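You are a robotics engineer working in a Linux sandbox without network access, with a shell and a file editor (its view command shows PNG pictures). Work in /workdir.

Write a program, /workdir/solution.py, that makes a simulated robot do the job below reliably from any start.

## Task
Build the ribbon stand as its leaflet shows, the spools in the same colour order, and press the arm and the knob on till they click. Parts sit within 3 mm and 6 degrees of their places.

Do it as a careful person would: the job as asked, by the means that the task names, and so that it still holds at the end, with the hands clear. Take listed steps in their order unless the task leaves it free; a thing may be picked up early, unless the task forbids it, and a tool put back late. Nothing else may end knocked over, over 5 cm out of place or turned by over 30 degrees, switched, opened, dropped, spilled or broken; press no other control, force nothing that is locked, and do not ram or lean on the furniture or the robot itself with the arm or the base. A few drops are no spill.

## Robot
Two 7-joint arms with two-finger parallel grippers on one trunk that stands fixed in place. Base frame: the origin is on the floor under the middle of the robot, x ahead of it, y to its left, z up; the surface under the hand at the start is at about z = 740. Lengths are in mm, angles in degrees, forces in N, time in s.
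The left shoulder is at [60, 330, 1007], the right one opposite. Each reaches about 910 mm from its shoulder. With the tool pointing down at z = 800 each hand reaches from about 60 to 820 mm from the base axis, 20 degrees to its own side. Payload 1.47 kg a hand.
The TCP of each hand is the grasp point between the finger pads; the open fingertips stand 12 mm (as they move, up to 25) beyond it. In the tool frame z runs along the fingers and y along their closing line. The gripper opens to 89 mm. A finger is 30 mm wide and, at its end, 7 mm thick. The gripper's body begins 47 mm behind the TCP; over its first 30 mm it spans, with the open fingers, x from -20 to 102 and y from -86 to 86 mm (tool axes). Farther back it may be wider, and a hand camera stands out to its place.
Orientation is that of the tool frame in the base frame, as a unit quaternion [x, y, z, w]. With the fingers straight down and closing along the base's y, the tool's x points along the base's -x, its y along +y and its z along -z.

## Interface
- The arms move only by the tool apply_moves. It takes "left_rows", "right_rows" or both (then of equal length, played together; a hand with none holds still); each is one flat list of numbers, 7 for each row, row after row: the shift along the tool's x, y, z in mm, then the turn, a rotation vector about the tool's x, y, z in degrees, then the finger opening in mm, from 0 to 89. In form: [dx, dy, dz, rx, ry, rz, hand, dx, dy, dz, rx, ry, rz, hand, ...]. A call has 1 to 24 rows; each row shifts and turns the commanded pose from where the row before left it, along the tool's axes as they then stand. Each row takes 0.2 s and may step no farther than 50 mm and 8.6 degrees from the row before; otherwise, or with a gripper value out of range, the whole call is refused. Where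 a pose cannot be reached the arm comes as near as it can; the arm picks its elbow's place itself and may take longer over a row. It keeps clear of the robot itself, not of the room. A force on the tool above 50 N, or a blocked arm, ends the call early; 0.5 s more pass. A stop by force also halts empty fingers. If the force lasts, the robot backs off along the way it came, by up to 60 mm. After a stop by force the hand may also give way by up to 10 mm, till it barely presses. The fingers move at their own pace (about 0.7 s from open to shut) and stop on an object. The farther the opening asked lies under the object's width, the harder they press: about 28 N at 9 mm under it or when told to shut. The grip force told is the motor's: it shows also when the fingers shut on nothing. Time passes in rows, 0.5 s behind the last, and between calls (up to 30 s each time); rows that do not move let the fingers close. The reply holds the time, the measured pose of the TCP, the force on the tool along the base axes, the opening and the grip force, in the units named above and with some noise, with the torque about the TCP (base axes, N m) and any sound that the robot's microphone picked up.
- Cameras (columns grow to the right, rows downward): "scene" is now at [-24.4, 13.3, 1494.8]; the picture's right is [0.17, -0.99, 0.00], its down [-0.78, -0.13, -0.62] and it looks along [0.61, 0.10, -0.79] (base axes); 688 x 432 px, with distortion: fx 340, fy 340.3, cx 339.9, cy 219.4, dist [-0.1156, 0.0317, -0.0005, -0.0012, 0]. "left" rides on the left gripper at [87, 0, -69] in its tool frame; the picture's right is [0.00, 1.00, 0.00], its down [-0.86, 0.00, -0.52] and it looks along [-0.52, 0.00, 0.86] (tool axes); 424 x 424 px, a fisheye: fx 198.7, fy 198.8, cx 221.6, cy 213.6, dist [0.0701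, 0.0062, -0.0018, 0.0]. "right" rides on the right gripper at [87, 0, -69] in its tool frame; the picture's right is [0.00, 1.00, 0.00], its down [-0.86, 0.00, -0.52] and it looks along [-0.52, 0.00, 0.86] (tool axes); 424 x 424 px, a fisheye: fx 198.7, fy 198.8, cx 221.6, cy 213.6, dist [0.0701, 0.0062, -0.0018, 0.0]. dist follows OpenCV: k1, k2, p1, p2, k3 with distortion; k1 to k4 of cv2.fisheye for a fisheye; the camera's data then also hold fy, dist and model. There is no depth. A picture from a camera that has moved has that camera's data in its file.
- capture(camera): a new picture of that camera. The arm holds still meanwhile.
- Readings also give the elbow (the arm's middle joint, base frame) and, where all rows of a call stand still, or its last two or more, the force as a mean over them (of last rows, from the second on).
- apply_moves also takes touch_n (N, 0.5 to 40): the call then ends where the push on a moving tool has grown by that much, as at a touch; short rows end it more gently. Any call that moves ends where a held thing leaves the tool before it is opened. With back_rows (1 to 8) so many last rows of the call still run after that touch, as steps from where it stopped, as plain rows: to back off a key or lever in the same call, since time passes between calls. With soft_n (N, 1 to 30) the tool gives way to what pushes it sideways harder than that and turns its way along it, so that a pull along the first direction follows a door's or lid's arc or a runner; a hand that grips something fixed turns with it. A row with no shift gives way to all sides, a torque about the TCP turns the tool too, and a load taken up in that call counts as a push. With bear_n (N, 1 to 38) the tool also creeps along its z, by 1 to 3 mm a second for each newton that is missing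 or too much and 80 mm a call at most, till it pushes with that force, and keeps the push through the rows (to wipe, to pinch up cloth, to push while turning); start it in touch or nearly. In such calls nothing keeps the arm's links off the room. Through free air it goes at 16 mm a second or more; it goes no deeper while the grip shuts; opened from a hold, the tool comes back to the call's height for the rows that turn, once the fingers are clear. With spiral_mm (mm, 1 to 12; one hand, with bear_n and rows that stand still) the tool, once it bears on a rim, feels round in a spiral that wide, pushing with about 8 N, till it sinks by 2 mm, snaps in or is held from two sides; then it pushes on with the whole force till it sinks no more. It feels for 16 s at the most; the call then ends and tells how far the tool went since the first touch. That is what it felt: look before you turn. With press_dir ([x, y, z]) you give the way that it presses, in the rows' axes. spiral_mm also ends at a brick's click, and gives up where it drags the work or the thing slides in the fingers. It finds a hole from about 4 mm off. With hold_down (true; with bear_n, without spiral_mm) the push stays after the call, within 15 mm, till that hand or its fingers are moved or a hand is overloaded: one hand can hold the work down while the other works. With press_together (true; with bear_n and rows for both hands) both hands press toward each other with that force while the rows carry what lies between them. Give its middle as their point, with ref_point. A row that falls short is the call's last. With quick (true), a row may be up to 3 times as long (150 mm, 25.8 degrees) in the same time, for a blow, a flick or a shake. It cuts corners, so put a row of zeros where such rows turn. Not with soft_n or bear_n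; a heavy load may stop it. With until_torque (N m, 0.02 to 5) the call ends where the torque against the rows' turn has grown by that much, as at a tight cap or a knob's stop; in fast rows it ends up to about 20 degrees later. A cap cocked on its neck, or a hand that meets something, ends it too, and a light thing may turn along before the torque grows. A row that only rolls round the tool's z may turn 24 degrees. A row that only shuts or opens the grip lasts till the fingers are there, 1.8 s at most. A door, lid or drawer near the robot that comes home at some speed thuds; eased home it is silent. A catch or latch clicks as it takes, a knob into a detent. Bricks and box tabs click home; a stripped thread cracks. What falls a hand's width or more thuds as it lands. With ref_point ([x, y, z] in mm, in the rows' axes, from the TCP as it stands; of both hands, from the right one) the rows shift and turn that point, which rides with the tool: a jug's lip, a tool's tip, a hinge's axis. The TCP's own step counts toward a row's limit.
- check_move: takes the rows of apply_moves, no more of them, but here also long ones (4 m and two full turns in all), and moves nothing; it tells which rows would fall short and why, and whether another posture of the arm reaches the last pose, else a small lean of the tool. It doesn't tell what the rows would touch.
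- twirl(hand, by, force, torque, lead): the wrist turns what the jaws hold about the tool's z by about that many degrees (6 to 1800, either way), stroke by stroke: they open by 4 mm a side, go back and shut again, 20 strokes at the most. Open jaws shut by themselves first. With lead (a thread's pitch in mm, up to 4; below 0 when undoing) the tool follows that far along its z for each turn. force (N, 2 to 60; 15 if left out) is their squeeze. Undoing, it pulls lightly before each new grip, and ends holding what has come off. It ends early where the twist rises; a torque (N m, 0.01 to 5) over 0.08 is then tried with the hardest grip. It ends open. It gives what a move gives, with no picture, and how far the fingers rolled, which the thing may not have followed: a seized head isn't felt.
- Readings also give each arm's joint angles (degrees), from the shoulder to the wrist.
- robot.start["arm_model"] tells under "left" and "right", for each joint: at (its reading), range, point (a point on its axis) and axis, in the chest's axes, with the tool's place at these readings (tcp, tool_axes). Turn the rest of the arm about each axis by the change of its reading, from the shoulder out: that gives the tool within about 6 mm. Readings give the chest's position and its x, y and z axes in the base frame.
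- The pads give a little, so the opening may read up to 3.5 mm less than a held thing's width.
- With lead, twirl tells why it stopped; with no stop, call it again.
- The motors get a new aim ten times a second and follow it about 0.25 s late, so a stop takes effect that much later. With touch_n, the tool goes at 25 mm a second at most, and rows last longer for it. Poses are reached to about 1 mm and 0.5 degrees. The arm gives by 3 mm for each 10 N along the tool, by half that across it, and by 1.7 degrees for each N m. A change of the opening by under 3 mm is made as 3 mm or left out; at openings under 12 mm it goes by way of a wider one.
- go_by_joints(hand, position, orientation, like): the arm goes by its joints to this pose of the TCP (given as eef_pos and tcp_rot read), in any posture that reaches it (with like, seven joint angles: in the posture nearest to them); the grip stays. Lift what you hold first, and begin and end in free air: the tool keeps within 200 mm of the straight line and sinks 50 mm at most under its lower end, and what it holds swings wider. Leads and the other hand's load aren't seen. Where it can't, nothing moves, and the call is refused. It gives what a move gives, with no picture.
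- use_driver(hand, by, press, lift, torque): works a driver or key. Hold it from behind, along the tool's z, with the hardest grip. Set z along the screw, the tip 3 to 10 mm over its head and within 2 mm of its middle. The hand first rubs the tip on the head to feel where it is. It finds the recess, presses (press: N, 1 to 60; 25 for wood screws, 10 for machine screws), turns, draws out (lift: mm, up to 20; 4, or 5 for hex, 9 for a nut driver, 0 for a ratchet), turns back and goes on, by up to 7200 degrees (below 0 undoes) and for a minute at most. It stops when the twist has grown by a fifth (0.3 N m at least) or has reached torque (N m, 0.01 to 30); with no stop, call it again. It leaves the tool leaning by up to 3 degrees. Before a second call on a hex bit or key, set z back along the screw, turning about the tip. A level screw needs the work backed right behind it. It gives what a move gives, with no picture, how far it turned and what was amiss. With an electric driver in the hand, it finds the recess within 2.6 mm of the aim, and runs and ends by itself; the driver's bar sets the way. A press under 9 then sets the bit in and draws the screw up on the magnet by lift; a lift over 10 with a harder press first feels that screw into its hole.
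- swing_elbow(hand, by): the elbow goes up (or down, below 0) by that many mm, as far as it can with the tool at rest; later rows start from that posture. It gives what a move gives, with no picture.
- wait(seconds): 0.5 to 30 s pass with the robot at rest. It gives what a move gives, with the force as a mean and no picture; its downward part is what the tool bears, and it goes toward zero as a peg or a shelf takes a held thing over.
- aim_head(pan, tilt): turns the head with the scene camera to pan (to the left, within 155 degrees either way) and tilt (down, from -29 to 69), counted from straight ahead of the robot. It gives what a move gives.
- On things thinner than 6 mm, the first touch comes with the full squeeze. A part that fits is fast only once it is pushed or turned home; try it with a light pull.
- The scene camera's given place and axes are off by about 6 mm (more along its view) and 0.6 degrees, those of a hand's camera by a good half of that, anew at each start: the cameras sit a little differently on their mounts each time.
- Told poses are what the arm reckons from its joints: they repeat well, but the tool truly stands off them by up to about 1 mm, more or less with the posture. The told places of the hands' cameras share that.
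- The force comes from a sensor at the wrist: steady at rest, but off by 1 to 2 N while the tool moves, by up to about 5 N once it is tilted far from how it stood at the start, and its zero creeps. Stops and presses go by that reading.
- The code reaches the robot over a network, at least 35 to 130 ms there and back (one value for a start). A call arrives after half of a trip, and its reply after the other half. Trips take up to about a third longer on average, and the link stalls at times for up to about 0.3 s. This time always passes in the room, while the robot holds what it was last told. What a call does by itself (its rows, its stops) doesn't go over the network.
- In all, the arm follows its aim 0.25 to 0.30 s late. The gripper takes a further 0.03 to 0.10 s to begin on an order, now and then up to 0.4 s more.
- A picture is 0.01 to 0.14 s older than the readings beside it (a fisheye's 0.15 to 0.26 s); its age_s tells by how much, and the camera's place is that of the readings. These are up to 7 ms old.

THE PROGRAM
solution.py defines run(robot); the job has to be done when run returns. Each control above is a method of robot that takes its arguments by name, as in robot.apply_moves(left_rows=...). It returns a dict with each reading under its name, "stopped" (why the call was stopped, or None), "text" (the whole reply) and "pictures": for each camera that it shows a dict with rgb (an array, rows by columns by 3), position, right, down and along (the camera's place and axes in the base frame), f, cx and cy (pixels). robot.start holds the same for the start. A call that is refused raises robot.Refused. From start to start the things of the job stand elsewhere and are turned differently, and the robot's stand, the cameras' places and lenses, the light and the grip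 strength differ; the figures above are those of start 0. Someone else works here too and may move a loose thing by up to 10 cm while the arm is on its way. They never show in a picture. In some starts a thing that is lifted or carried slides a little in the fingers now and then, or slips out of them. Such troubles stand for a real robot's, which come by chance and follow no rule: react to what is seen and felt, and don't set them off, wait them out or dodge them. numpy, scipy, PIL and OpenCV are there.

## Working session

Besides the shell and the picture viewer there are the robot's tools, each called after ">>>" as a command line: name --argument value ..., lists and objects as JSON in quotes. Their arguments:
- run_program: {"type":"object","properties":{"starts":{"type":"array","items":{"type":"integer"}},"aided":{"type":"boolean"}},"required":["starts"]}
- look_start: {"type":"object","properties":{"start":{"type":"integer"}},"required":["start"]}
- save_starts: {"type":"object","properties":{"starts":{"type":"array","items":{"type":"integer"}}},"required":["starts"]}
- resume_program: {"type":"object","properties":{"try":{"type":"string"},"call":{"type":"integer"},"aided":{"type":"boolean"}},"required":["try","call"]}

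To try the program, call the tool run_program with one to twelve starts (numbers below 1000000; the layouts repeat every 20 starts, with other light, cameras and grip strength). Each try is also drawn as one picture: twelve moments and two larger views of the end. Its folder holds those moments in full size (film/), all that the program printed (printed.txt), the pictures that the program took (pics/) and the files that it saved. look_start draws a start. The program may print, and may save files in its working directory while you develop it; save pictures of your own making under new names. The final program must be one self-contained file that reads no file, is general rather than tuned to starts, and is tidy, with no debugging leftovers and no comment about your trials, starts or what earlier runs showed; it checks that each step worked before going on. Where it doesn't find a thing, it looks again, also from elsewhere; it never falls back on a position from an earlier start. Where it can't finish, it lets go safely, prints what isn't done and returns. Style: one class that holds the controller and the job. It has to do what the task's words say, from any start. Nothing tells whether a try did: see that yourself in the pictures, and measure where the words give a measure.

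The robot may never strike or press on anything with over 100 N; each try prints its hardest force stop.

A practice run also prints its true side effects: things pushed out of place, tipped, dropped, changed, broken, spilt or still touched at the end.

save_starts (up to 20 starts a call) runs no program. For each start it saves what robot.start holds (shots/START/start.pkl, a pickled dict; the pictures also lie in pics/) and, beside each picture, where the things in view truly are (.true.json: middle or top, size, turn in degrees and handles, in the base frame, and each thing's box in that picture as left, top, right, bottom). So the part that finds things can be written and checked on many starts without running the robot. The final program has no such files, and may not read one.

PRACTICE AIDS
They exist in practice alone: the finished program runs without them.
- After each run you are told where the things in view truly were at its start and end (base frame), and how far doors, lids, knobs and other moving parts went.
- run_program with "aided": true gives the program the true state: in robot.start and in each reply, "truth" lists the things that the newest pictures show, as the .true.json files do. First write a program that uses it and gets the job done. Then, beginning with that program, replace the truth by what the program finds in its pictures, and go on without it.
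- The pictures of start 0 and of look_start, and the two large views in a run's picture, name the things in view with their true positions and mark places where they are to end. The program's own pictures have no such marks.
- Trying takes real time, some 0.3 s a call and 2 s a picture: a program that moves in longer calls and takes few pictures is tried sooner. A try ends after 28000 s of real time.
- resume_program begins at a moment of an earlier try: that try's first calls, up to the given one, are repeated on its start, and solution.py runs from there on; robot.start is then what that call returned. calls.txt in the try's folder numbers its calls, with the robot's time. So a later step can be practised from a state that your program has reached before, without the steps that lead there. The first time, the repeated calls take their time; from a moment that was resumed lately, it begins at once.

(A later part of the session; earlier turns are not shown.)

View /workdir/runs/027_start14/film.png

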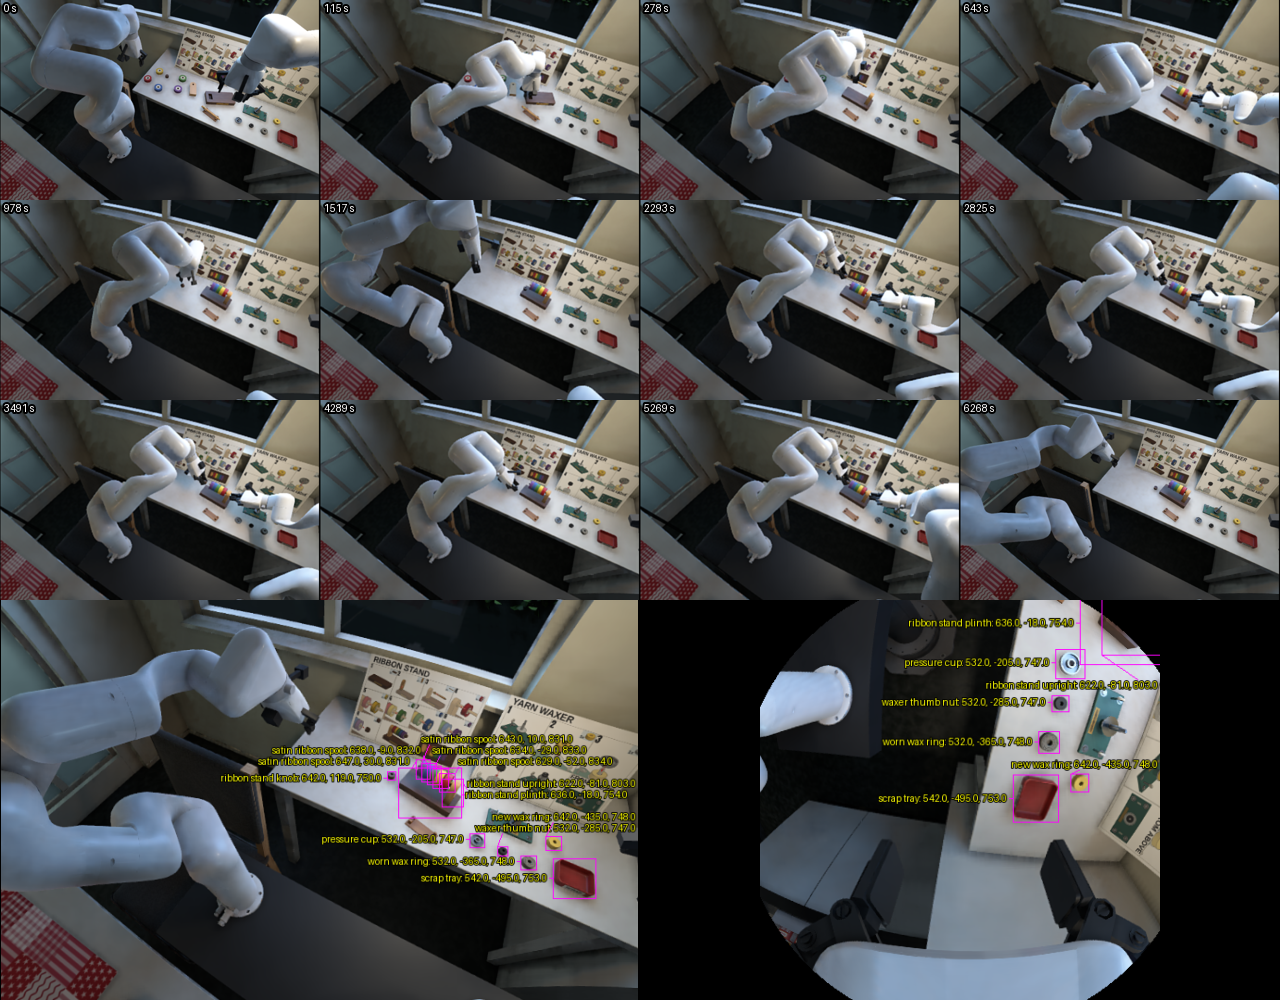

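```bash
cd /workdir && dev/L 27 14 | awk '$1>=530 && $1<=800' | grep -v ' travel ' | cut -c1-215; dev/C 27 14 655 694 | cut -c1-150
```

```text
 6.32945930e+02],
 7.40097260e+02],
 6.32945930e+02],
 7.40097260e+02],
 6.42945930e+02],
 7.40097260e+02],
 6.22945930e+02],
 7.40097260e+02],
 6.12945930e+02],
 7.40097260e+02],
 6.22945930e+02],
 7.40097260e+02],
 6.42945930e+02],
 7.40097260e+02],
 6.22945930e+02],
 7.40097260e+02],
 6.22945930e+02],
 7.40097260e+02],
 6.02945930e+02],
 7.40097260e+02],
 6.22945930e+02],
 7.40097260e+02],
 6.32945930e+02],
 7.40097260e+02],
 6.02945930e+02],
 7.40097260e+02],
 6.32945930e+02],
 7.40097260e+02],
 6.52945930e+02],
 7.40097260e+02],
 6.12945930e+02],
 7.40097260e+02],
 6.12945930e+02],
 7.40097260e+02],
 6.12945930e+02],
 7.40097260e+02],
 6.12945930e+02],
 7.40097260e+02],
 7.40097260e+02],
 7.40097260e+02],
 6.02945930e+02],
 7.40097260e+02],
 6.62945930e+02],
 7.40097260e+02],
 6.32945930e+02],
 7.40097260e+02],
 7.40097260e+02],
 6.22945930e+02],
 7.40097260e+02],
 6.42945930e+02],
 7.40097260e+02],
 6.22945930e+02],
 7.40097260e+02],
 6.12945930e+02],
 7.40097260e+02],
 6.52945930e+02],
 7.40097260e+02],
 6.02945930e+02],
 7.40097260e+02],
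 6.02945930e+02],
 7.40097260e+02],
 6.02945930e+02],
 7.40097260e+02],
 6.12945930e+02],
 7.40097260e+02],
 6.32945930e+02],
 7.40097260e+02],
 7.40097260e+02],
 6.02945930e+02],
 7.40097260e+02],
 6.62945930e+02],
 7.40097260e+02],
 6.42945930e+02],
 7.40097260e+02],
 6.02945930e+02],
 7.40097260e+02],
 7.40097260e+02],
 7.40097260e+02],
 6.12945930e+02],
 7.40097260e+02],
 6.22945930e+02],
 7.40097260e+02],
 6.42945930e+02],
 7.40097260e+02],
 6.02945930e+02],
 7.40097260e+02],
 6.02945930e+02],
 7.40097260e+02],
 6.32945930e+02],
 7.40097260e+02],
 6.32945930e+02],
 7.40097260e+02],
 6.52945930e+02],
 7.40097260e+02],
 6.42945930e+02],
 7.40097260e+02],
 6.72945930e+02],
 7.40097260e+02],
 7.40097260e+02],
 6.42945930e+02],
 7.40097260e+02],
 6.32945930e+02],
 7.40097260e+02],
 6.52945930e+02],
 7.40097260e+02],
 6.22945930e+02],
 7.40097260e+02],
 7.40097260e+02],
 7.40097260e+02],
 6.52945930e+02],
 7.40097260e+02],
 6.62945930e+02],
 7.40097260e+02],
 6.12945930e+02],
 7.40097260e+02],
 6.02945930e+02],
 7.40097260e+02],
 6.22945930e+02],
 7.40097260e+02],
 6.42945930e+02],
 7.40097260e+02],
 6.52945930e+02],
 7.40097260e+02],
 6.22945930e+02],
 7.40097260e+02],
 6.32945930e+02],
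 7.40097260e+02],
 6.32945930e+02],
 7.40097260e+02],
 6.42945930e+02],
 7.40097260e+02],
 6.62945930e+02],
 7.40097260e+02],
 6.62945930e+02],
 7.40097260e+02],
 7.40097260e+02],
 6.22945930e+02],
 7.40097260e+02],
 6.72945930e+02],
 7.40097260e+02],
 7.40097260e+02],
 6.42945930e+02],
 7.40097260e+02],
 6.12945930e+02],
 7.40097260e+02],
 6.22945930e+02],
 7.40097260e+02],
 6.12945930e+02],
 7.40097260e+02],
 542 feed True [1.9,-0.28] 30.40 [0.8,0.5,-0.7]
 553 stand sup 0.71 moved [-1.11,2.42,-0.08] lean 2.20 plinth err[0.2,1.3,0.1]t0 upright err[0.8,2,0.1]t92 arm err[0.1,2.2,-0.4]t92 green err[-0.3,0.5,0.5]t92
 553 inspect blue short 0.12 sup [0.75] allow 1.85 blue err[-0.5,0.9,-0.3]t92
 553 == build purple t 698.20
 564 relocate purple moved 0.05 sup 0.88 purple err[-0,1.1,0.1]t0
 579 picked purple (80,49,0) 0.89 w 56.00 sup 0.87 0.87 [-17.33,0.74,22.6] purple err[0.4,0.2,14]t0
 589 held [0.06,0.01,0.05] [0,-0,-0] sup 0.71 w 56.00 purple err[0.7,-0.5,1.6]t92
 589 stand sup 0.77 moved [1.14,-1.72,0.07] lean 2.13 plinth err[0.9,-0.4,0.1]t0 upright err[1.6,0.4,0]t92 arm err[1.2,0.5,-0.3]t92 blue err[0.7,-0.8,-0.3]t92
 605 feed True [0.77,0] 13.43 [0.6,0.5,-0.3]
 616 stand sup 0.65 moved [-1.04,2.12,-0.23] lean 2.25 plinth err[0.3,0.6,0.1]t0 upright err[-0.1,2.4,-0]t92 arm err[0.2,2.6,-0.5]t92 blue err[-0.4,1.3,-0.5]t92
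 616 inspect purple short -0.69 sup [0.64] allow 1.77 purple err[0.1,0.7,-0.3]t92
 616 == build knob t 772.60
 628 relocate knob moved 0.61 sup 0.87 knob err[-0.5,2.1,0]t0
 644 picked knob (80,49,0) 0.67 w 26.00 sup 0.64 0.65 [-17.63,0.28,25.9] knob err[-0.2,0.4,13.8]t0
 656 held [-0.1,0.33,-0.24] [0.02,0.02,0.01] sup 0.82 w 26.00 knob err[1.1,-0.8,2.1]t92
 656 stand sup 0.73 moved [0.92,-1.81,0.11] lean 2.22 plinth err[1.1,-1.4,0.1]t0 upright err[0.7,0.6,0.1]t92 arm err[1.1,0.8,-0.4]t92 purple err[1,-1.2,-0.2]t92
 671 feed True [1.2,0] 4.94 [1.2,6.7,1.1]
 671 press 12.00 t 835.30
 694 stand sup 0.74 moved [0.98,1.32,-0.52] lean 2.35 plinth err[1.2,-0.1,0.1]t0 upright err[1.1,2,-0.2]t92 arm err[0.9,2.2,-0.8]t92 purple err[1,0.2,-0.7]t92
 694 PRINT Trouble: the knob is not on the stand.
 694 withdraw t 860.30
 695 unbrace t 862.10
 696 go_home t 863.20
 704 go_home t 875.10
 709 go_home t 880.20
 719 look_around 1 t 893.50
 739 recover knob . t 910.90
 765 recovered [615.6,207.46,753.11] [1,0,-0] knob err[-0.4,0.5,0.1]t90 cpu 7.96
 765 found plinth err[0.8,1.6,0.1]t0 rest err[0,1.2,0.5]t0 upright err[0.7,3.7,-0.2]t92 arm err[0.5,3.9,-0.8]t92 red err[0.7,1.3,-0.3]t92 yellow err[0.4,1.4,-0.1]t92 green err[0.1,1.2,0]t92 blue err[0,2.5,-0.9]
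 765 == build knob t 960.70
 765 unbrace t 960.70
 765 move_part knob [(np.float64(1.2326870655632414),array([[ 7.66044443e-01, 6.42787610e-01, 0.00000000e+00,
 6.15603971e+02],
 7.40105755e+02],
 6.15603971e+02],
 7.40105755e+02],
 6.15603971e+02],
 7.40105755e+02],
 6.15603971e+02],
 7.40105755e+02],
 6.45603971e+02],
 7.40105755e+02],
 7.40105755e+02],
 6.45603971e+02],
 7.40105755e+02],
 6.45603971e+02],
 7.40105755e+02],
 7.40105755e+02],
 7.40105755e+02],
 6.15603971e+02],
 7.40105755e+02],
 6.15603971e+02],
 7.40105755e+02],
 6.15603971e+02],
 7.40105755e+02],
 6.15603971e+02],
 7.40105755e+02],
 7.40105755e+02],
 6.15603971e+02],
 7.40105755e+02],
 6.45603971e+02],
 7.40105755e+02],
 6.45603971e+02],
 7.40105755e+02],
 7.40105755e+02],
 6.45603971e+02],
 7.40105755e+02],
 7.40105755e+02],
 7.40105755e+02],
 7.40105755e+02],
 7.40105755e+02],
 7.40105755e+02],
 6.45603971e+02],
 7.40105755e+02],
 6.45603971e+02],
 7.40105755e+02],
 6.45603971e+02],
 7.40105755e+02],
 6.45603971e+02],
 7.40105755e+02],
 7.40105755e+02],
 6.45603971e+02],
 7.40105755e+02],
 6.45603971e+02],
 7.40105755e+02],
 6.15603971e+02],
 7.40105755e+02],
 6.15603971e+02],
 7.40105755e+02],
 6.15603971e+02],
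 7.40105755e+02],
 7.40105755e+02],
 7.40105755e+02],
 6.15603971e+02],
 7.40105755e+02],
 7.40105755e+02],
 6.75603971e+02],
 7.40105755e+02],
 6.75603971e+02],
 7.40105755e+02],
 6.75603971e+02],
 7.40105755e+02],
 6.75603971e+02],
 7.40105755e+02],
 6.15603971e+02],
 7.40105755e+02],
 6.15603971e+02],
 7.40105755e+02],
 6.15603971e+02],
 7.40105755e+02],
 6.45603971e+02],
 7.40105755e+02],
 6.45603971e+02],
 7.40105755e+02],
 7.40105755e+02],
 7.40105755e+02],
 6.45603971e+02],
 7.40105755e+02],
 6.45603971e+02],
 7.40105755e+02],
 6.45603971e+02],
 7.40105755e+02],
 6.75603971e+02],
 7.40105755e+02],
 6.75603971e+02],
 7.40105755e+02],
 6.75603971e+02],
 7.40105755e+02],
 6.75603971e+02],
 7.40105755e+02],
 6.75603971e+02],
 7.40105755e+02],
 7.40105755e+02],
 7.40105755e+02],
 7.40105755e+02],
 6.75603971e+02],
 7.40105755e+02],
 7.40105755e+02],
 6.45603971e+02],
 7.40105755e+02],
 7.40105755e+02],
 7.40105755e+02],
 7.40105755e+02],
 6.45603971e+02],
 7.40105755e+02],
 6.45603971e+02],
 7.40105755e+02],
 7.40105755e+02],
 7.40105755e+02],
 7.40105755e+02],
 7.40105755e+02],
 6.75603971e+02],
 7.40105755e+02],
 7.40105755e+02],
 7.40105755e+02],
 7.40105755e+02],
 6.75603971e+02],
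 7.40105755e+02],
 6.75603971e+02],
 7.40105755e+02],
 7.40105755e+02],
 7.40105755e+02],
 6.75603971e+02],
 7.40105755e+02],
 7.40105755e+02],
 6.75603971e+02],
 7.40105755e+02],
 6.75603971e+02],
 7.40105755e+02],
 6.15603971e+02],
 7.40105755e+02],
 6.15603971e+02],
 7.40105755e+02],
 6.15603971e+02],
 7.40105755e+02],
 6.15603971e+02],
 7.40105755e+02],
 7.05603971e+02],
 7.40105755e+02],
 7.05603971e+02],
 7.40105755e+02],
 7.05603971e+02],
 7.40105755e+02],
 6.15603971e+02],
 7.40105755e+02],
 6.15603971e+02],
 7.40105755e+02],
 6.15603971e+02],
 7.40105755e+02],
 7.05603971e+02],
 7.40105755e+02],
 7.40105755e+02],
 7.40105755e+02],
 7.40105755e+02],
 7.40105755e+02],
 6.45603971e+02],
 7.40105755e+02],
 6.45603971e+02],
 7.40105755e+02],
 6.45603971e+02],
 7.40105755e+02],
 6.45603971e+02],
 7.40105755e+02],
 7.40105755e+02],
 7.40105755e+02],
 7.05603971e+02],
 7.40105755e+02],
 7.40105755e+02],
 7.05603971e+02],
 7.40105755e+02],
 6.45603971e+02],
 7.40105755e+02],
 7.05603971e+02],
 7.40105755e+02],
 7.05603971e+02],
 7.40105755e+02],
 7.40105755e+02],
 7.40105755e+02],
 7.40105755e+02],
 7.40105755e+02],
 7.40105755e+02],
 7.40105755e+02],
 7.05603971e+02],
 7.40105755e+02],
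 7.40105755e+02],
 6.45603971e+02],
 7.40105755e+02],
 7.40105755e+02],
 6.45603971e+02],
 7.40105755e+02],
 7.05603971e+02],
 7.40105755e+02],
 7.05603971e+02],
 7.40105755e+02],
 7.40105755e+02],
 7.05603971e+02],
 7.40105755e+02],
 7.05603971e+02],
 7.40105755e+02],
 7.05603971e+02],
 7.40105755e+02],
 7.05603971e+02],
 7.40105755e+02],
 7.40105755e+02],
 7.40105755e+02],
 7.40105755e+02],
 7.40105755e+02],
 7.40105755e+02],
 7.40105755e+02],
 7.40105755e+02],
 7.40105755e+02],
 7.40105755e+02],
 6.75603971e+02],
 7.40105755e+02],
 7.40105755e+02],
 7.40105755e+02],
 7.05603971e+02],
 7.40105755e+02],
 6.75603971e+02],
 7.40105755e+02],
 6.75603971e+02],
 7.40105755e+02],
 6.75603971e+02],
 7.40105755e+02],
 6.75603971e+02],
 7.40105755e+02],
 6.75603971e+02],
 7.40105755e+02],
 7.40105755e+02],
 7.05603971e+02],
 7.40105755e+02],
 7.40105755e+02],
 7.05603971e+02],
 7.40105755e+02],
 7.40105755e+02],
 7.40105755e+02],
 7.40105755e+02],
 6.15603971e+02],
 7.40105755e+02],
 6.15603971e+02],
 7.40105755e+02],
 6.15603971e+02],
 7.40105755e+02],
 6.15603971e+02],
 7.40105755e+02],
 7.40105755e+02],
 7.40105755e+02],
 7.40105755e+02],
 7.40105755e+02],
 6.45603971e+02],
 7.40105755e+02],
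 7.40105755e+02],
 7.40105755e+02],
 7.40105755e+02],
 7.40105755e+02],
 7.40105755e+02],
 7.40105755e+02],
 6.45603971e+02],
 7.40105755e+02],
 7.40105755e+02],
 6.45603971e+02],
 7.40105755e+02],
 7.40105755e+02],
 7.40105755e+02],
 6.45603971e+02],
 7.40105755e+02],
 7.40105755e+02],
 7.40105755e+02],
 7.40105755e+02],
 7.40105755e+02],
 7.40105755e+02],
 7.05603971e+02],
 7.40105755e+02],
 7.40105755e+02],
 7.40105755e+02],
 7.05603971e+02],
 7.40105755e+02],
 7.05603971e+02],
 7.40105755e+02],
 7.40105755e+02],
 7.40105755e+02],
 7.40105755e+02],
 7.40105755e+02],
 7.40105755e+02],
 7.40105755e+02],
 7.40105755e+02],
 6.75603971e+02],
 7.40105755e+02],
 8.74624084e+01],
 7.40105755e+02],
 8.74624084e+01],
 7.40105755e+02],
 6.75603971e+02],
 7.40105755e+02],
 6.75603971e+02],
 7.40105755e+02],
 6.75603971e+02],
 7.40105755e+02],
 7.40105755e+02],
 7.40105755e+02],
 7.40105755e+02],
 7.40105755e+02],
 7.40105755e+02],
 7.40105755e+02],
 7.40105755e+02],
 7.05603971e+02],
 7.40105755e+02],
 6.15603971e+02],
 7.40105755e+02],
 6.15603971e+02],
 7.40105755e+02],
 7.40105755e+02],
 7.40105755e+02],
 6.15603971e+02],
 7.40105755e+02],
 7.40105755e+02],
 7.40105755e+02],
 7.40105755e+02],
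 7.40105755e+02],
 7.40105755e+02],
 7.40105755e+02],
 7.05603971e+02],
 7.40105755e+02],
 7.05603971e+02],
 7.40105755e+02],
 7.40105755e+02],
 7.40105755e+02],
 7.05603971e+02],
 7.40105755e+02],
 7.40105755e+02],
 8.74624084e+01],
 7.40105755e+02],
 8.74624084e+01],
 7.40105755e+02],
 7.40105755e+02],
 7.40105755e+02],
 7.40105755e+02],
 7.40105755e+02],
 8.74624084e+01],
 7.40105755e+02],
 7.40105755e+02],
 7.40105755e+02],
 6.45603971e+02],
 7.40105755e+02],
 7.40105755e+02],
 6.45603971e+02],
 7.40105755e+02],
 6.45603971e+02],
 7.40105755e+02],
 6.45603971e+02],
 7.40105755e+02],
 7.40105755e+02],
 6.17166804e+02],
 7.53105755e+02],
 6.20103971e+02],
 7.53105755e+02],
 6.17166804e+02],
 7.53105755e+02],
 7.53105755e+02],
 6.11103971e+02],
 7.53105755e+02],
 6.52498370e+02],
 7.53105755e+02],
 6.50103971e+02],
 7.53105755e+02],
 7.53105755e+02],
 6.41103971e+02],
 7.53105755e+02],
 6.38709571e+02],
 7.53105755e+02],
 6.14041137e+02],
 7.53105755e+02],
 6.52498370e+02],
 7.53105755e+02],
 6.50103971e+02],
 7.53105755e+02],
 7.53105755e+02],
 7.53105755e+02],
 6.44041137e+02],
 7.53105755e+02],
 7.53105755e+02],
 7.53105755e+02],
 7.53105755e+02],
 6.50103971e+02],
 7.53105755e+02],
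 7.53105755e+02],
 6.41103971e+02],
 7.53105755e+02],
 6.17166804e+02],
 7.53105755e+02],
 7.53105755e+02],
 6.20103971e+02],
 7.53105755e+02],
 6.22498370e+02],
 7.53105755e+02],
 7.53105755e+02],
 7.53105755e+02],
 6.74041137e+02],
 7.53105755e+02],
 6.71103971e+02],
 7.53105755e+02],
 6.08709571e+02],
 7.53105755e+02],
 6.11103971e+02],
 7.53105755e+02],
 7.53105755e+02],
 6.82498370e+02],
 7.53105755e+02],
 7.53105755e+02],
 6.80103971e+02],
 7.53105755e+02],
 7.53105755e+02],
 6.84061204e+02],
 7.53105755e+02],
 7.53105755e+02],
 7.53105755e+02],
 7.53105755e+02],
 6.38709571e+02],
 7.53105755e+02],
 7.53105755e+02],
 7.53105755e+02],
 7.53105755e+02],
 6.77166804e+02],
 7.53105755e+02],
 6.50103971e+02],
 7.53105755e+02],
 7.53105755e+02],
 7.53105755e+02],
 6.71103971e+02],
 7.53105755e+02],
 6.41103971e+02],
 7.53105755e+02],
 6.82498370e+02],
 7.53105755e+02],
 7.53105755e+02],
 7.53105755e+02],
 6.74041137e+02],
 7.53105755e+02],
 7.53105755e+02],
 6.82498370e+02],
 7.53105755e+02],
 7.53105755e+02],
 6.74041137e+02],
 7.53105755e+02],
 6.17166804e+02],
 7.53105755e+02],
 6.20103971e+02],
 7.53105755e+02],
 7.53105755e+02],
 6.08709571e+02],
 7.53105755e+02],
 7.10103971e+02],
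 7.53105755e+02],
 7.07166804e+02],
 7.53105755e+02],
 7.53105755e+02],
 6.24061204e+02],
 7.53105755e+02],
 6.22498370e+02],
 7.53105755e+02],
 7.14061204e+02],
 7.53105755e+02],
 6.50103971e+02],
 7.53105755e+02],
 7.12498370e+02],
 7.53105755e+02],
 7.53105755e+02],
 7.14061204e+02],
 7.53105755e+02],
 7.53105755e+02],
 6.41103971e+02],
 7.53105755e+02],
 7.53105755e+02],
 6.38709571e+02],
 7.53105755e+02],
 7.10103971e+02],
 7.53105755e+02],
 7.53105755e+02],
 7.53105755e+02],
 6.52498370e+02],
 7.53105755e+02],
 7.04041137e+02],
 7.53105755e+02],
 7.53105755e+02],
 7.01103971e+02],
 7.53105755e+02],
 7.53105755e+02],
 7.53105755e+02],
 7.12498370e+02],
 7.53105755e+02],
 7.53105755e+02],
 6.82498370e+02],
 7.53105755e+02],
 6.77166804e+02],
 7.53105755e+02],
 7.53105755e+02],
 6.74041137e+02],
 7.53105755e+02],
 7.53105755e+02],
 7.53105755e+02],
 7.04041137e+02],
 7.53105755e+02],
 7.12498370e+02],
 7.53105755e+02],
 7.53105755e+02],
 7.01103971e+02],
 7.53105755e+02],
 7.53105755e+02],
 7.53105755e+02],
 7.53105755e+02],
 7.53105755e+02],
 7.04041137e+02],
 7.53105755e+02],
 7.53105755e+02],
 6.67146737e+02],
 7.53105755e+02],
 6.74041137e+02],
 7.53105755e+02],
 7.53105755e+02],
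 7.53105755e+02],
 6.08709571e+02],
 7.53105755e+02],
 7.53105755e+02],
 6.20103971e+02],
 7.53105755e+02],
 6.17166804e+02],
 7.53105755e+02],
 6.47166804e+02],
 7.53105755e+02],
 6.44041137e+02],
 7.53105755e+02],
 7.53105755e+02],
 7.53105755e+02],
 7.53105755e+02],
 7.53105755e+02],
 7.53105755e+02],
 7.53105755e+02],
 7.53105755e+02],
 6.50103971e+02],
 7.53105755e+02],
 6.47166804e+02],
 7.53105755e+02],
 6.44041137e+02],
 7.53105755e+02],
 7.53105755e+02],
 7.14061204e+02],
 7.53105755e+02],
< truncated lines 737-1334 >
...53105755e+02],
 7.03541133e+02],
 7.53105755e+02],
 7.53105755e+02],
 7.53105755e+02],
 7.53105755e+02],
 7.53105755e+02],
 7.53105755e+02],
 7.06666800e+02],
 7.53105755e+02],
 7.53105755e+02],
 6.66646733e+02],
 7.53105755e+02],
 6.73541133e+02],
 7.53105755e+02],
 7.53105755e+02],
 7.53105755e+02],
 7.44103967e+02],
 7.53105755e+02],
 7.53105755e+02],
 6.21998367e+02],
 7.53105755e+02],
 7.53105755e+02],
 7.53105755e+02],
 6.10603967e+02],
 7.53105755e+02],
 7.53105755e+02],
 7.44103967e+02],
 7.53105755e+02],
 6.43541133e+02],
 7.53105755e+02],
 7.53105755e+02],
 7.53105755e+02],
 7.53105755e+02],
 6.36646733e+02],
 7.53105755e+02],
 7.53105755e+02],
 6.36646733e+02],
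 7.53105755e+02],
 7.53105755e+02],
 7.53105755e+02],
 7.11998367e+02],
 7.53105755e+02],
 7.09603967e+02],
 7.53105755e+02],
 7.53105755e+02],
 7.06666800e+02],
 7.53105755e+02],
 7.53105755e+02],
 7.53105755e+02],
 7.53105755e+02],
 7.53105755e+02],
 7.53105755e+02],
 7.53105755e+02],
 7.53105755e+02],
 7.53105755e+02],
 7.92664161e+01],
 7.53105755e+02],
 7.53105755e+02],
 8.50515046e+01],
 7.53105755e+02],
 7.53105755e+02],
 7.53105755e+02],
 7.53105755e+02],
 7.53105755e+02],
 6.81998367e+02],
 7.53105755e+02],
 7.53105755e+02],
 7.53105755e+02],
 7.53105755e+02],
 7.53105755e+02],
 7.09603967e+02],
 7.53105755e+02],
 7.53105755e+02],
 7.53105755e+02],
 6.10603967e+02],
 7.53105755e+02],
 7.53105755e+02],
 7.53105755e+02],
 7.53105755e+02],
 7.53105755e+02],
 7.53105755e+02],
 7.53105755e+02],
 7.53105755e+02],
 6.08209567e+02],
 7.53105755e+02],
 7.53105755e+02],
 6.10603967e+02],
 7.53105755e+02],
 7.53105755e+02],
 7.00603967e+02],
 7.53105755e+02],
 6.46666800e+02],
 7.53105755e+02],
 7.53105755e+02],
 7.53105755e+02],
 6.42710773e+02],
 7.40105755e+02],
 6.42710773e+02],
 7.40105755e+02],
 6.42710773e+02],
 7.40105755e+02],
 6.42710773e+02],
 7.40105755e+02],
 6.72710773e+02],
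 7.40105755e+02],
 6.12710773e+02],
 7.40105755e+02],
 6.72710773e+02],
 7.40105755e+02],
 6.72710773e+02],
 7.40105755e+02],
 6.72710773e+02],
 7.40105755e+02],
 7.02710773e+02],
 7.40105755e+02],
 7.40105755e+02],
 7.40105755e+02],
 7.40105755e+02],
 7.40105755e+02],
 7.02710773e+02],
 7.40105755e+02],
 7.40105755e+02],
 7.32710773e+02],
 7.40105755e+02],
 6.42710773e+02],
 7.40105755e+02],
 7.40105755e+02],
 7.40105755e+02],
 7.32710773e+02],
 7.40105755e+02],
 6.42710773e+02],
 7.40105755e+02],
 6.42710773e+02],
 7.40105755e+02],
 7.32710773e+02],
 7.40105755e+02],
 7.32710773e+02],
 7.40105755e+02],
 7.32710773e+02],
 7.40105755e+02],
 7.32710773e+02],
 8.83133132e+01],
 7.40105755e+02],
 8.83133132e+01],
 7.40105755e+02],
 8.83133132e+01],
 7.40105755e+02],
 7.32710773e+02],
 8.83133132e+01],
 7.40105755e+02],
 8.83133132e+01],
 7.40105755e+02],
 6.12710773e+02],
 7.40105755e+02],
 6.72710773e+02],
 7.40105755e+02],
 6.72710773e+02],
 7.40105755e+02],
 6.72710773e+02],
 7.40105755e+02],
 6.12710773e+02],
 7.40105755e+02],
 6.72710773e+02],
 7.40105755e+02],
 6.12710773e+02],
 7.40105755e+02],
 7.32710773e+02],
 7.40105755e+02],
 7.40105755e+02],
 7.40105755e+02],
 7.40105755e+02],
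 7.02710773e+02],
 7.40105755e+02],
 7.40105755e+02],
 7.40105755e+02],
 7.02710773e+02],
 7.40105755e+02],
 7.32710773e+02],
 7.40105755e+02],
 7.40105755e+02],
 7.02710773e+02],
 7.40105755e+02],
 7.40105755e+02],
 6.42710773e+02],
 7.40105755e+02],
 6.42710773e+02],
 7.40105755e+02],
 7.40105755e+02],
 7.40105755e+02],
 7.40105755e+02],
 6.12710773e+02],
 7.40105755e+02],
 6.12710773e+02],
 7.40105755e+02],
 6.12710773e+02],
 7.40105755e+02],
 7.02710773e+02],
 8.83133132e+01],
 7.40105755e+02],
 7.02710773e+02],
 8.83133132e+01],
 7.40105755e+02],
 7.02710773e+02],
 8.83133132e+01],
 7.40105755e+02],
 8.83133132e+01],
 7.40105755e+02],
 8.83133132e+01],
 7.40105755e+02],
 6.72710773e+02],
 7.40105755e+02],
 6.72710773e+02],
 7.40105755e+02],
 6.72710773e+02],
 7.40105755e+02],
 8.83133132e+01],
 7.40105755e+02],
 6.12710773e+02],
 7.40105755e+02],
 6.12710773e+02],
 7.40105755e+02],
 6.12710773e+02],
 7.40105755e+02],
 6.12710773e+02],
 7.40105755e+02],
 6.72710773e+02],
 7.40105755e+02],
 7.40105755e+02],
 7.40105755e+02],
 7.32710773e+02],
 7.40105755e+02],
 7.32710773e+02],
 7.40105755e+02],
 7.40105755e+02],
 7.40105755e+02],
 7.40105755e+02],
 7.02710773e+02],
 7.40105755e+02],
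 7.40105755e+02],
 7.02710773e+02],
 7.40105755e+02],
 7.40105755e+02],
 7.40105755e+02],
 7.02710773e+02],
 7.40105755e+02],
 7.40105755e+02],
 7.40105755e+02],
 7.02710773e+02],
 7.40105755e+02],
 7.40105755e+02],
 7.40105755e+02],
 7.32710773e+02],
 7.40105755e+02],
 7.32710773e+02],
 7.40105755e+02],
 7.40105755e+02],
 7.40105755e+02],
 7.32710773e+02],
 8.83133132e+01],
 7.40105755e+02],
 7.32710773e+02],
 8.83133132e+01],
 7.40105755e+02],
 7.40105755e+02],
 7.40105755e+02],
 6.42710773e+02],
 7.40105755e+02],
 6.42710773e+02],
 7.40105755e+02],
 6.42710773e+02],
 7.40105755e+02],
 6.42710773e+02],
 7.40105755e+02],
 6.42710773e+02],
 7.40105755e+02],
 7.40105755e+02],
 7.32710773e+02],
 7.40105755e+02],
 7.40105755e+02],
 7.40105755e+02],
 7.40105755e+02],
 7.32710773e+02],
 7.40105755e+02],
 6.12710773e+02],
 7.40105755e+02],
 6.12710773e+02],
 7.40105755e+02],
 8.83133132e+01],
 7.40105755e+02],
 8.83133132e+01],
 7.40105755e+02],
 6.12710773e+02],
 7.40105755e+02],
 8.83133132e+01],
 7.40105755e+02],
 6.72710773e+02],
 7.40105755e+02],
 6.72710773e+02],
 7.40105755e+02],
 6.72710773e+02],
 7.40105755e+02],
 7.40105755e+02],
 7.40105755e+02],
 7.40105755e+02],
 7.40105755e+02],
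 7.02710773e+02],
 7.40105755e+02],
 7.02710773e+02],
 7.40105755e+02],
 7.40105755e+02],
 7.02710773e+02],
 7.40105755e+02],
 7.40105755e+02],
 7.40105755e+02],
 7.40105755e+02],
 6.72710773e+02],
 8.83133132e+01],
 7.40105755e+02],
 7.40105755e+02],
 7.40105755e+02],
 7.40105755e+02],
 7.40105755e+02],
 7.40105755e+02],
 7.40105755e+02],
 7.32710773e+02],
 7.40105755e+02],
 7.32710773e+02],
 7.40105755e+02],
 7.40105755e+02],
 7.40105755e+02],
 7.40105755e+02],
 7.40105755e+02],
 7.32710773e+02],
 7.40105755e+02],
 6.42710773e+02],
 7.40105755e+02],
 6.42710773e+02],
 7.40105755e+02],
 6.42710773e+02],
 7.40105755e+02],
 6.42710773e+02],
 7.40105755e+02],
 6.42710773e+02],
 7.40105755e+02],
 7.40105755e+02],
 7.40105755e+02],
 7.40105755e+02],
 8.83133132e+01],
 7.40105755e+02],
 6.72710773e+02],
 7.40105755e+02],
 6.72710773e+02],
 7.40105755e+02],
 6.72710773e+02],
 7.40105755e+02],
 6.72710773e+02],
 7.40105755e+02],
 8.83133132e+01],
 7.40105755e+02],
 6.12710773e+02],
 7.40105755e+02],
 6.12710773e+02],
 7.40105755e+02],
 8.83133132e+01],
 7.40105755e+02],
 8.83133132e+01],
 7.40105755e+02],
 7.02710773e+02],
 8.83133132e+01],
 7.40105755e+02],
 7.40105755e+02],
 7.02710773e+02],
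 7.40105755e+02],
 7.40105755e+02],
 7.40105755e+02],
 7.40105755e+02],
 7.02710773e+02],
 7.40105755e+02],
 7.40105755e+02],
 7.40105755e+02],
 7.40105755e+02],
 7.40105755e+02],
 7.40105755e+02],
 7.40105755e+02],
 7.40105755e+02],
 7.40105755e+02],
 7.40105755e+02],
 7.32710773e+02],
 7.40105755e+02],
 7.40105755e+02],
 7.40105755e+02],
 7.40105755e+02],
 7.40105755e+02],
 7.40105755e+02],
 7.40105755e+02],
 7.40105755e+02],
 7.32710773e+02],
 7.40105755e+02],
 7.32710773e+02],
 7.40105755e+02],
 6.42710773e+02],
 7.40105755e+02],
 6.42710773e+02],
 7.40105755e+02],
 6.42710773e+02],
 7.40105755e+02],
 6.42710773e+02],
 7.40105755e+02],
 7.40105755e+02],
 7.40105755e+02],
 6.72710773e+02],
 7.40105755e+02],
 7.40105755e+02],
 6.72710773e+02],
 7.40105755e+02],
 6.72710773e+02],
 7.40105755e+02],
 6.12710773e+02],
 7.40105755e+02],
 6.12710773e+02],
 7.40105755e+02],
 6.72710773e+02],
 7.40105755e+02],
 6.12710773e+02],
 7.40105755e+02],
 6.72710773e+02],
 7.40105755e+02],
 7.40105755e+02],
 7.40105755e+02],
 7.40105755e+02],
 7.40105755e+02],
 7.40105755e+02],
 7.40105755e+02],
 7.40105755e+02],
 7.40105755e+02],
 7.40105755e+02],
 6.34253540e+02],
 7.53105755e+02],
 6.47210773e+02],
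 7.53105755e+02],
 6.21168007e+02],
 7.53105755e+02],
 6.77210773e+02],
 7.53105755e+02],
 6.14273607e+02],
 7.53105755e+02],
 7.53105755e+02],
 7.53105755e+02],
 6.98210773e+02],
 7.53105755e+02],
 6.51168007e+02],
 7.53105755e+02],
 6.35816373e+02],
 7.53105755e+02],
 7.41710773e+02],
 8.83133132e+01],
 7.53105755e+02],
 6.05816373e+02],
 7.53105755e+02],
 8.25282247e+01],
 7.53105755e+02],
 7.53105755e+02],
 7.53105755e+02],
 6.05816373e+02],
 7.53105755e+02],
 6.77210773e+02],
 7.53105755e+02],
 7.53105755e+02],
 6.74273607e+02],
 7.53105755e+02],
 6.71147940e+02],
 7.53105755e+02],
 7.53105755e+02],
 7.53105755e+02],
 7.53105755e+02],
 7.53105755e+02],
 7.53105755e+02],
 7.53105755e+02],
 7.07210773e+02],
 7.53105755e+02],
 7.53105755e+02],
 7.04273607e+02],
 7.53105755e+02],
 7.01147940e+02],
 7.53105755e+02],
 6.98210773e+02],
 7.53105755e+02],
 7.53105755e+02],
 7.53105755e+02],
 7.53105755e+02],
 6.51168007e+02],
 7.53105755e+02],
 6.08210773e+02],
 7.53105755e+02],
 6.40984017e+01],
 7.53105755e+02],
 6.11147940e+02],
 7.53105755e+02],
 6.71147940e+02],
 7.53105755e+02],
 6.79605173e+02],
 7.53105755e+02],
 6.81168007e+02],
 7.53105755e+02],
 8.05190846e+01],
 7.53105755e+02],
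 7.53105755e+02],
 6.08210773e+02],
 7.53105755e+02],
 6.74273607e+02],
 7.53105755e+02],
 7.53105755e+02],
 7.53105755e+02],
 7.53105755e+02],
 7.53105755e+02],
 7.53105755e+02],
 7.53105755e+02],
 7.53105755e+02],
 7.53105755e+02],
 7.53105755e+02],
 7.09605173e+02],
 7.53105755e+02],
 7.07210773e+02],
 7.53105755e+02],
 7.53105755e+02],
 7.53105755e+02],
 7.53105755e+02],
 6.47210773e+02],
 7.53105755e+02],
 7.53105755e+02],
 6.35816373e+02],
 7.53105755e+02],
 7.53105755e+02],
 7.53105755e+02],
 6.71765830e+01],
 7.53105755e+02],
 6.34253540e+02],
 7.53105755e+02],
 7.53105755e+02],
 7.53105755e+02],
 6.77210773e+02],
 7.53105755e+02],
 8.52351319e+01],
 7.53105755e+02],
 7.53105755e+02],
 6.65816373e+02],
 7.53105755e+02],
 6.04253540e+02],
 7.53105755e+02],
 6.79605173e+02],
 7.53105755e+02],
 7.53105755e+02],
 6.68210773e+02],
 7.53105755e+02],
 7.53105755e+02],
 7.53105755e+02],
 7.53105755e+02],
 7.07210773e+02],
 7.53105755e+02],
 7.53105755e+02],
 7.53105755e+02],
 7.53105755e+02],
 7.53105755e+02],
 7.53105755e+02],
 7.53105755e+02],
 7.41710773e+02],
 7.53105755e+02],
 7.41168007e+02],
 7.53105755e+02],
 7.53105755e+02],
 7.53105755e+02],
 7.53105755e+02],
 7.53105755e+02],
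 6.38210773e+02],
 7.53105755e+02],
 6.35816373e+02],
 7.53105755e+02],
 7.53105755e+02],
 7.53105755e+02],
 6.35816373e+02],
 7.53105755e+02],
 6.47210773e+02],
 7.53105755e+02],
 6.71147940e+02],
 7.53105755e+02],
 7.53105755e+02],
 8.25282247e+01],
 7.53105755e+02],
 6.81168007e+02],
 7.53105755e+02],
 7.94500435e+01],
 7.53105755e+02],
 6.05816373e+02],
 7.53105755e+02],
 6.77210773e+02],
 7.53105755e+02],
 6.68210773e+02],
 7.53105755e+02],
 6.71147940e+02],
 7.53105755e+02],
 7.53105755e+02],
 7.53105755e+02],
 7.11168007e+02],
 7.53105755e+02],
 7.53105755e+02],
 7.53105755e+02],
 7.53105755e+02],
 7.53105755e+02],
 7.53105755e+02],
 7.53105755e+02],
 7.53105755e+02],
 7.39605173e+02],
 7.53105755e+02],
 7.53105755e+02],
 7.53105755e+02],
 7.53105755e+02],
 7.39605173e+02],
 7.53105755e+02],
 7.53105755e+02],
 7.53105755e+02],
 7.53105755e+02],
 7.53105755e+02],
 7.53105755e+02],
 7.53105755e+02],
 7.53105755e+02],
 6.49605173e+02],
 7.53105755e+02],
 6.38210773e+02],
 7.53105755e+02],
 6.74273607e+02],
 7.53105755e+02],
 7.53105755e+02],
 6.79605173e+02],
 7.53105755e+02],
 6.19605173e+02],
 7.53105755e+02],
 6.79605173e+02],
 7.53105755e+02],
 7.53105755e+02],
 6.68210773e+02],
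 7.53105755e+02],
 6.14273607e+02],
 7.53105755e+02],
 7.53105755e+02],
 7.53105755e+02],
 7.53105755e+02],
 7.53105755e+02],
655 wait 1 818.0 [648.1,103.8,884.3] F [1.0,0.2,-0.7] M [-0.1,0.12,-0.09] w 26.0  
656 pic 708
657 apply 5 820.4 [646.6,88.5,836.2] F [0.9,0.8,-0.7] M [-0.16,0.11,-0.06] w 26.0  
658 apply 1 821.3 [646.6,88.6,836.4] F [1.0,0.8,-0.7] M [-0.16,0.12,-0.07] w 26.0  
659 apply 1 822.1 [647.4,88.7,836.8] F [0.8,0.3,-0.8] M [-0.11,0.09,-0.08] w 26.0  
660 apply 1 823.0 [647.3,88.6,836.8] F [0.6,0.3,-0.7] M [-0.11,0.07,-0.05] w 26.0  
661 apply 1 824.5 [643.7,73.6,837.4] F [0.5,0.1,-0.7] M [-0.09,0.08,-0.05] w 26.0  
662 apply 1 825.3 [643.2,70.6,837.6] F [0.6,0.4,-0.7] M [-0.12,0.08,-0.05] w 26.0  
663 apply 1 826.2 [643.6,71.0,837.9] F [0.3,0.3,-0.5] M [-0.09,0.03,-0.03] w 26.0  
664 wait 1 827.4 [643.7,71.0,837.9] F [0.6,0.3,-0.5] M [-0.09,0.06,-0.06] w 26.0  
665 apply 2 828.5 [643.5,68.4,838.3] F [0.7,0.3,-0.7] M [-0.11,0.09,-0.06] w 26.0  
666 apply 2 829.6 [643.0,67.3,838.0] F [0.9,0.2,-0.4] M [-0.06,0.09,-0.08] w 26.0  
667 apply 2 830.8 [642.5,65.5,838.3] F [0.8,1.7,-0.2] M [-0.09,0.05,-0.05] w 26.0  
668 apply 2 831.9 [642.7,64.8,838.9] F [0.9,3.6,0.6] M [-0.14,0.06,-0.03] w 26.0  
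669 apply 2 833.1 [643.3,64.7,839.3] F [1.0,5.9,1.6] M [-0.13,0.09,-0.08] w 26.0  
670 apply 2 834.2 [642.7,63.7,839.8] F [1.0,6.7,1.0] M [-0.14,0.07,-0.06] w 26.0  
671 apply 2 835.3 [642.5,62.1,839.4] F [1.2,6.7,1.1] M [-0.09,0.07,-0.07] w 26.0  
672 apply 8 837.6 [642.9,62.5,839.4] F [1.0,3.0,-1.5] M [-0.1,0.09,-0.07] w 26.0  
673 apply 1 838.5 [643.2,61.7,840.1] F [1.2,4.9,-0.7] M [-0.1,0.1,-0.08] w 26.0 R [-1.8,-3.9,-0.5]  
674 apply 1 839.4 [643.3,61.1,841.1] F [1.3,5.9,-0.1] M [-0.11,0.1,-0.09] w 26.0 R [-2.0,-4.4,-0.3]  
675 apply 1 840.2 [643.6,60.8,841.3] F [1.2,7.7,0.8] M [-0.1,0.09,-0.09] w 26.0 R [-2.0,-4.6,-0.4]  
676 apply 1 841.1 [642.8,57.3,840.8] F [1.9,5.1,-1.0] M [-0.31,0.17,-0.1] w 26.0 R [-1.1,-3.8,-0.6]  
677 apply 1 842.1 [642.7,57.0,840.9] F [1.0,8.8,0.0] M [0.02,0.06,-0.08] w 26.0 R [-2.2,-5.6,0.2]  
678 apply 1 843.0 [642.8,56.8,841.2] F [1.3,10.4,-0.4] M [-0.02,0.08,-0.11] w 26.0 R [-2.5,-7.6,0.3]  
679 apply 1 843.8 [643.2,56.6,841.6] F [2.0,12.6,-0.2] M [-0.02,0.09,-0.09] w 26.0 R [-3.5,-9.8,1.6]  
680 apply 1 844.7 [643.6,56.4,841.9] F [2.4,14.3,-0.2] M [0.02,0.09,-0.07] w 26.0 R [-4.6,-11.8,1.5]  
681 apply 1 845.6 [643.8,56.0,841.8] F [3.6,15.4,-0.9] M [0.02,0.07,-0.04] w 26.0 R [-5.3,-14.3,2.3]  
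682 apply 8 847.9 [644.1,55.5,842.8] F [0.5,2.7,-1.8] M [-0.07,0.09,-0.1] w 26.0 R [-1.2,-3.2,1.0]  
683 apply 1 848.9 [644.2,55.7,842.4] F [0.3,3.0,-2.1] M [-0.06,0.06,-0.11] w 26.0 R [-0.1,-4.0,-0.1]  
684 apply 1 850.4 [644.4,55.0,842.7] F [0.3,0.2,-0.5] M [-0.06,0.04,-0.02] w 38.8  
685 apply 3 851.7 [652.1,99.3,841.1] F [1.1,-0.3,-0.7] M [-0.06,0.12,-0.09] w 38.8  
687 apply 6 853.9 [648.1,87.2,920.2] F [0.9,0.5,-0.6] M [-0.12,0.12,-0.06] w 38.8  
688 apply 5 855.6 [637.0,45.0,920.0] F [0.7,0.1,-0.5] M [-0.04,0.1,-0.03] w 38.8  
689 apply 1 856.5 [637.1,45.1,920.0] F [0.5,0.0,-0.4] M [-0.02,0.07,-0.02] w 38.8  
690 apply 1 857.4 [637.1,45.0,918.8] F [0.6,0.2,-0.4] M [-0.06,0.08,-0.01] w 38.8  
691 apply 1 858.3 [637.1,45.0,918.9] F [0.5,0.1,-0.4] M [-0.04,0.08,-0.01] w 38.8  
692 apply 1 859.2 [636.5,45.4,919.1] F [0.7,-0.1,-0.2] M [-0.01,0.1,-0.02] w 38.8  
693 wait 1 860.3 [636.4,45.2,919.2] F [0.6,0.0,-0.4] M [-0.02,0.08,-0.02] w 38.8  
694 pic 747
```

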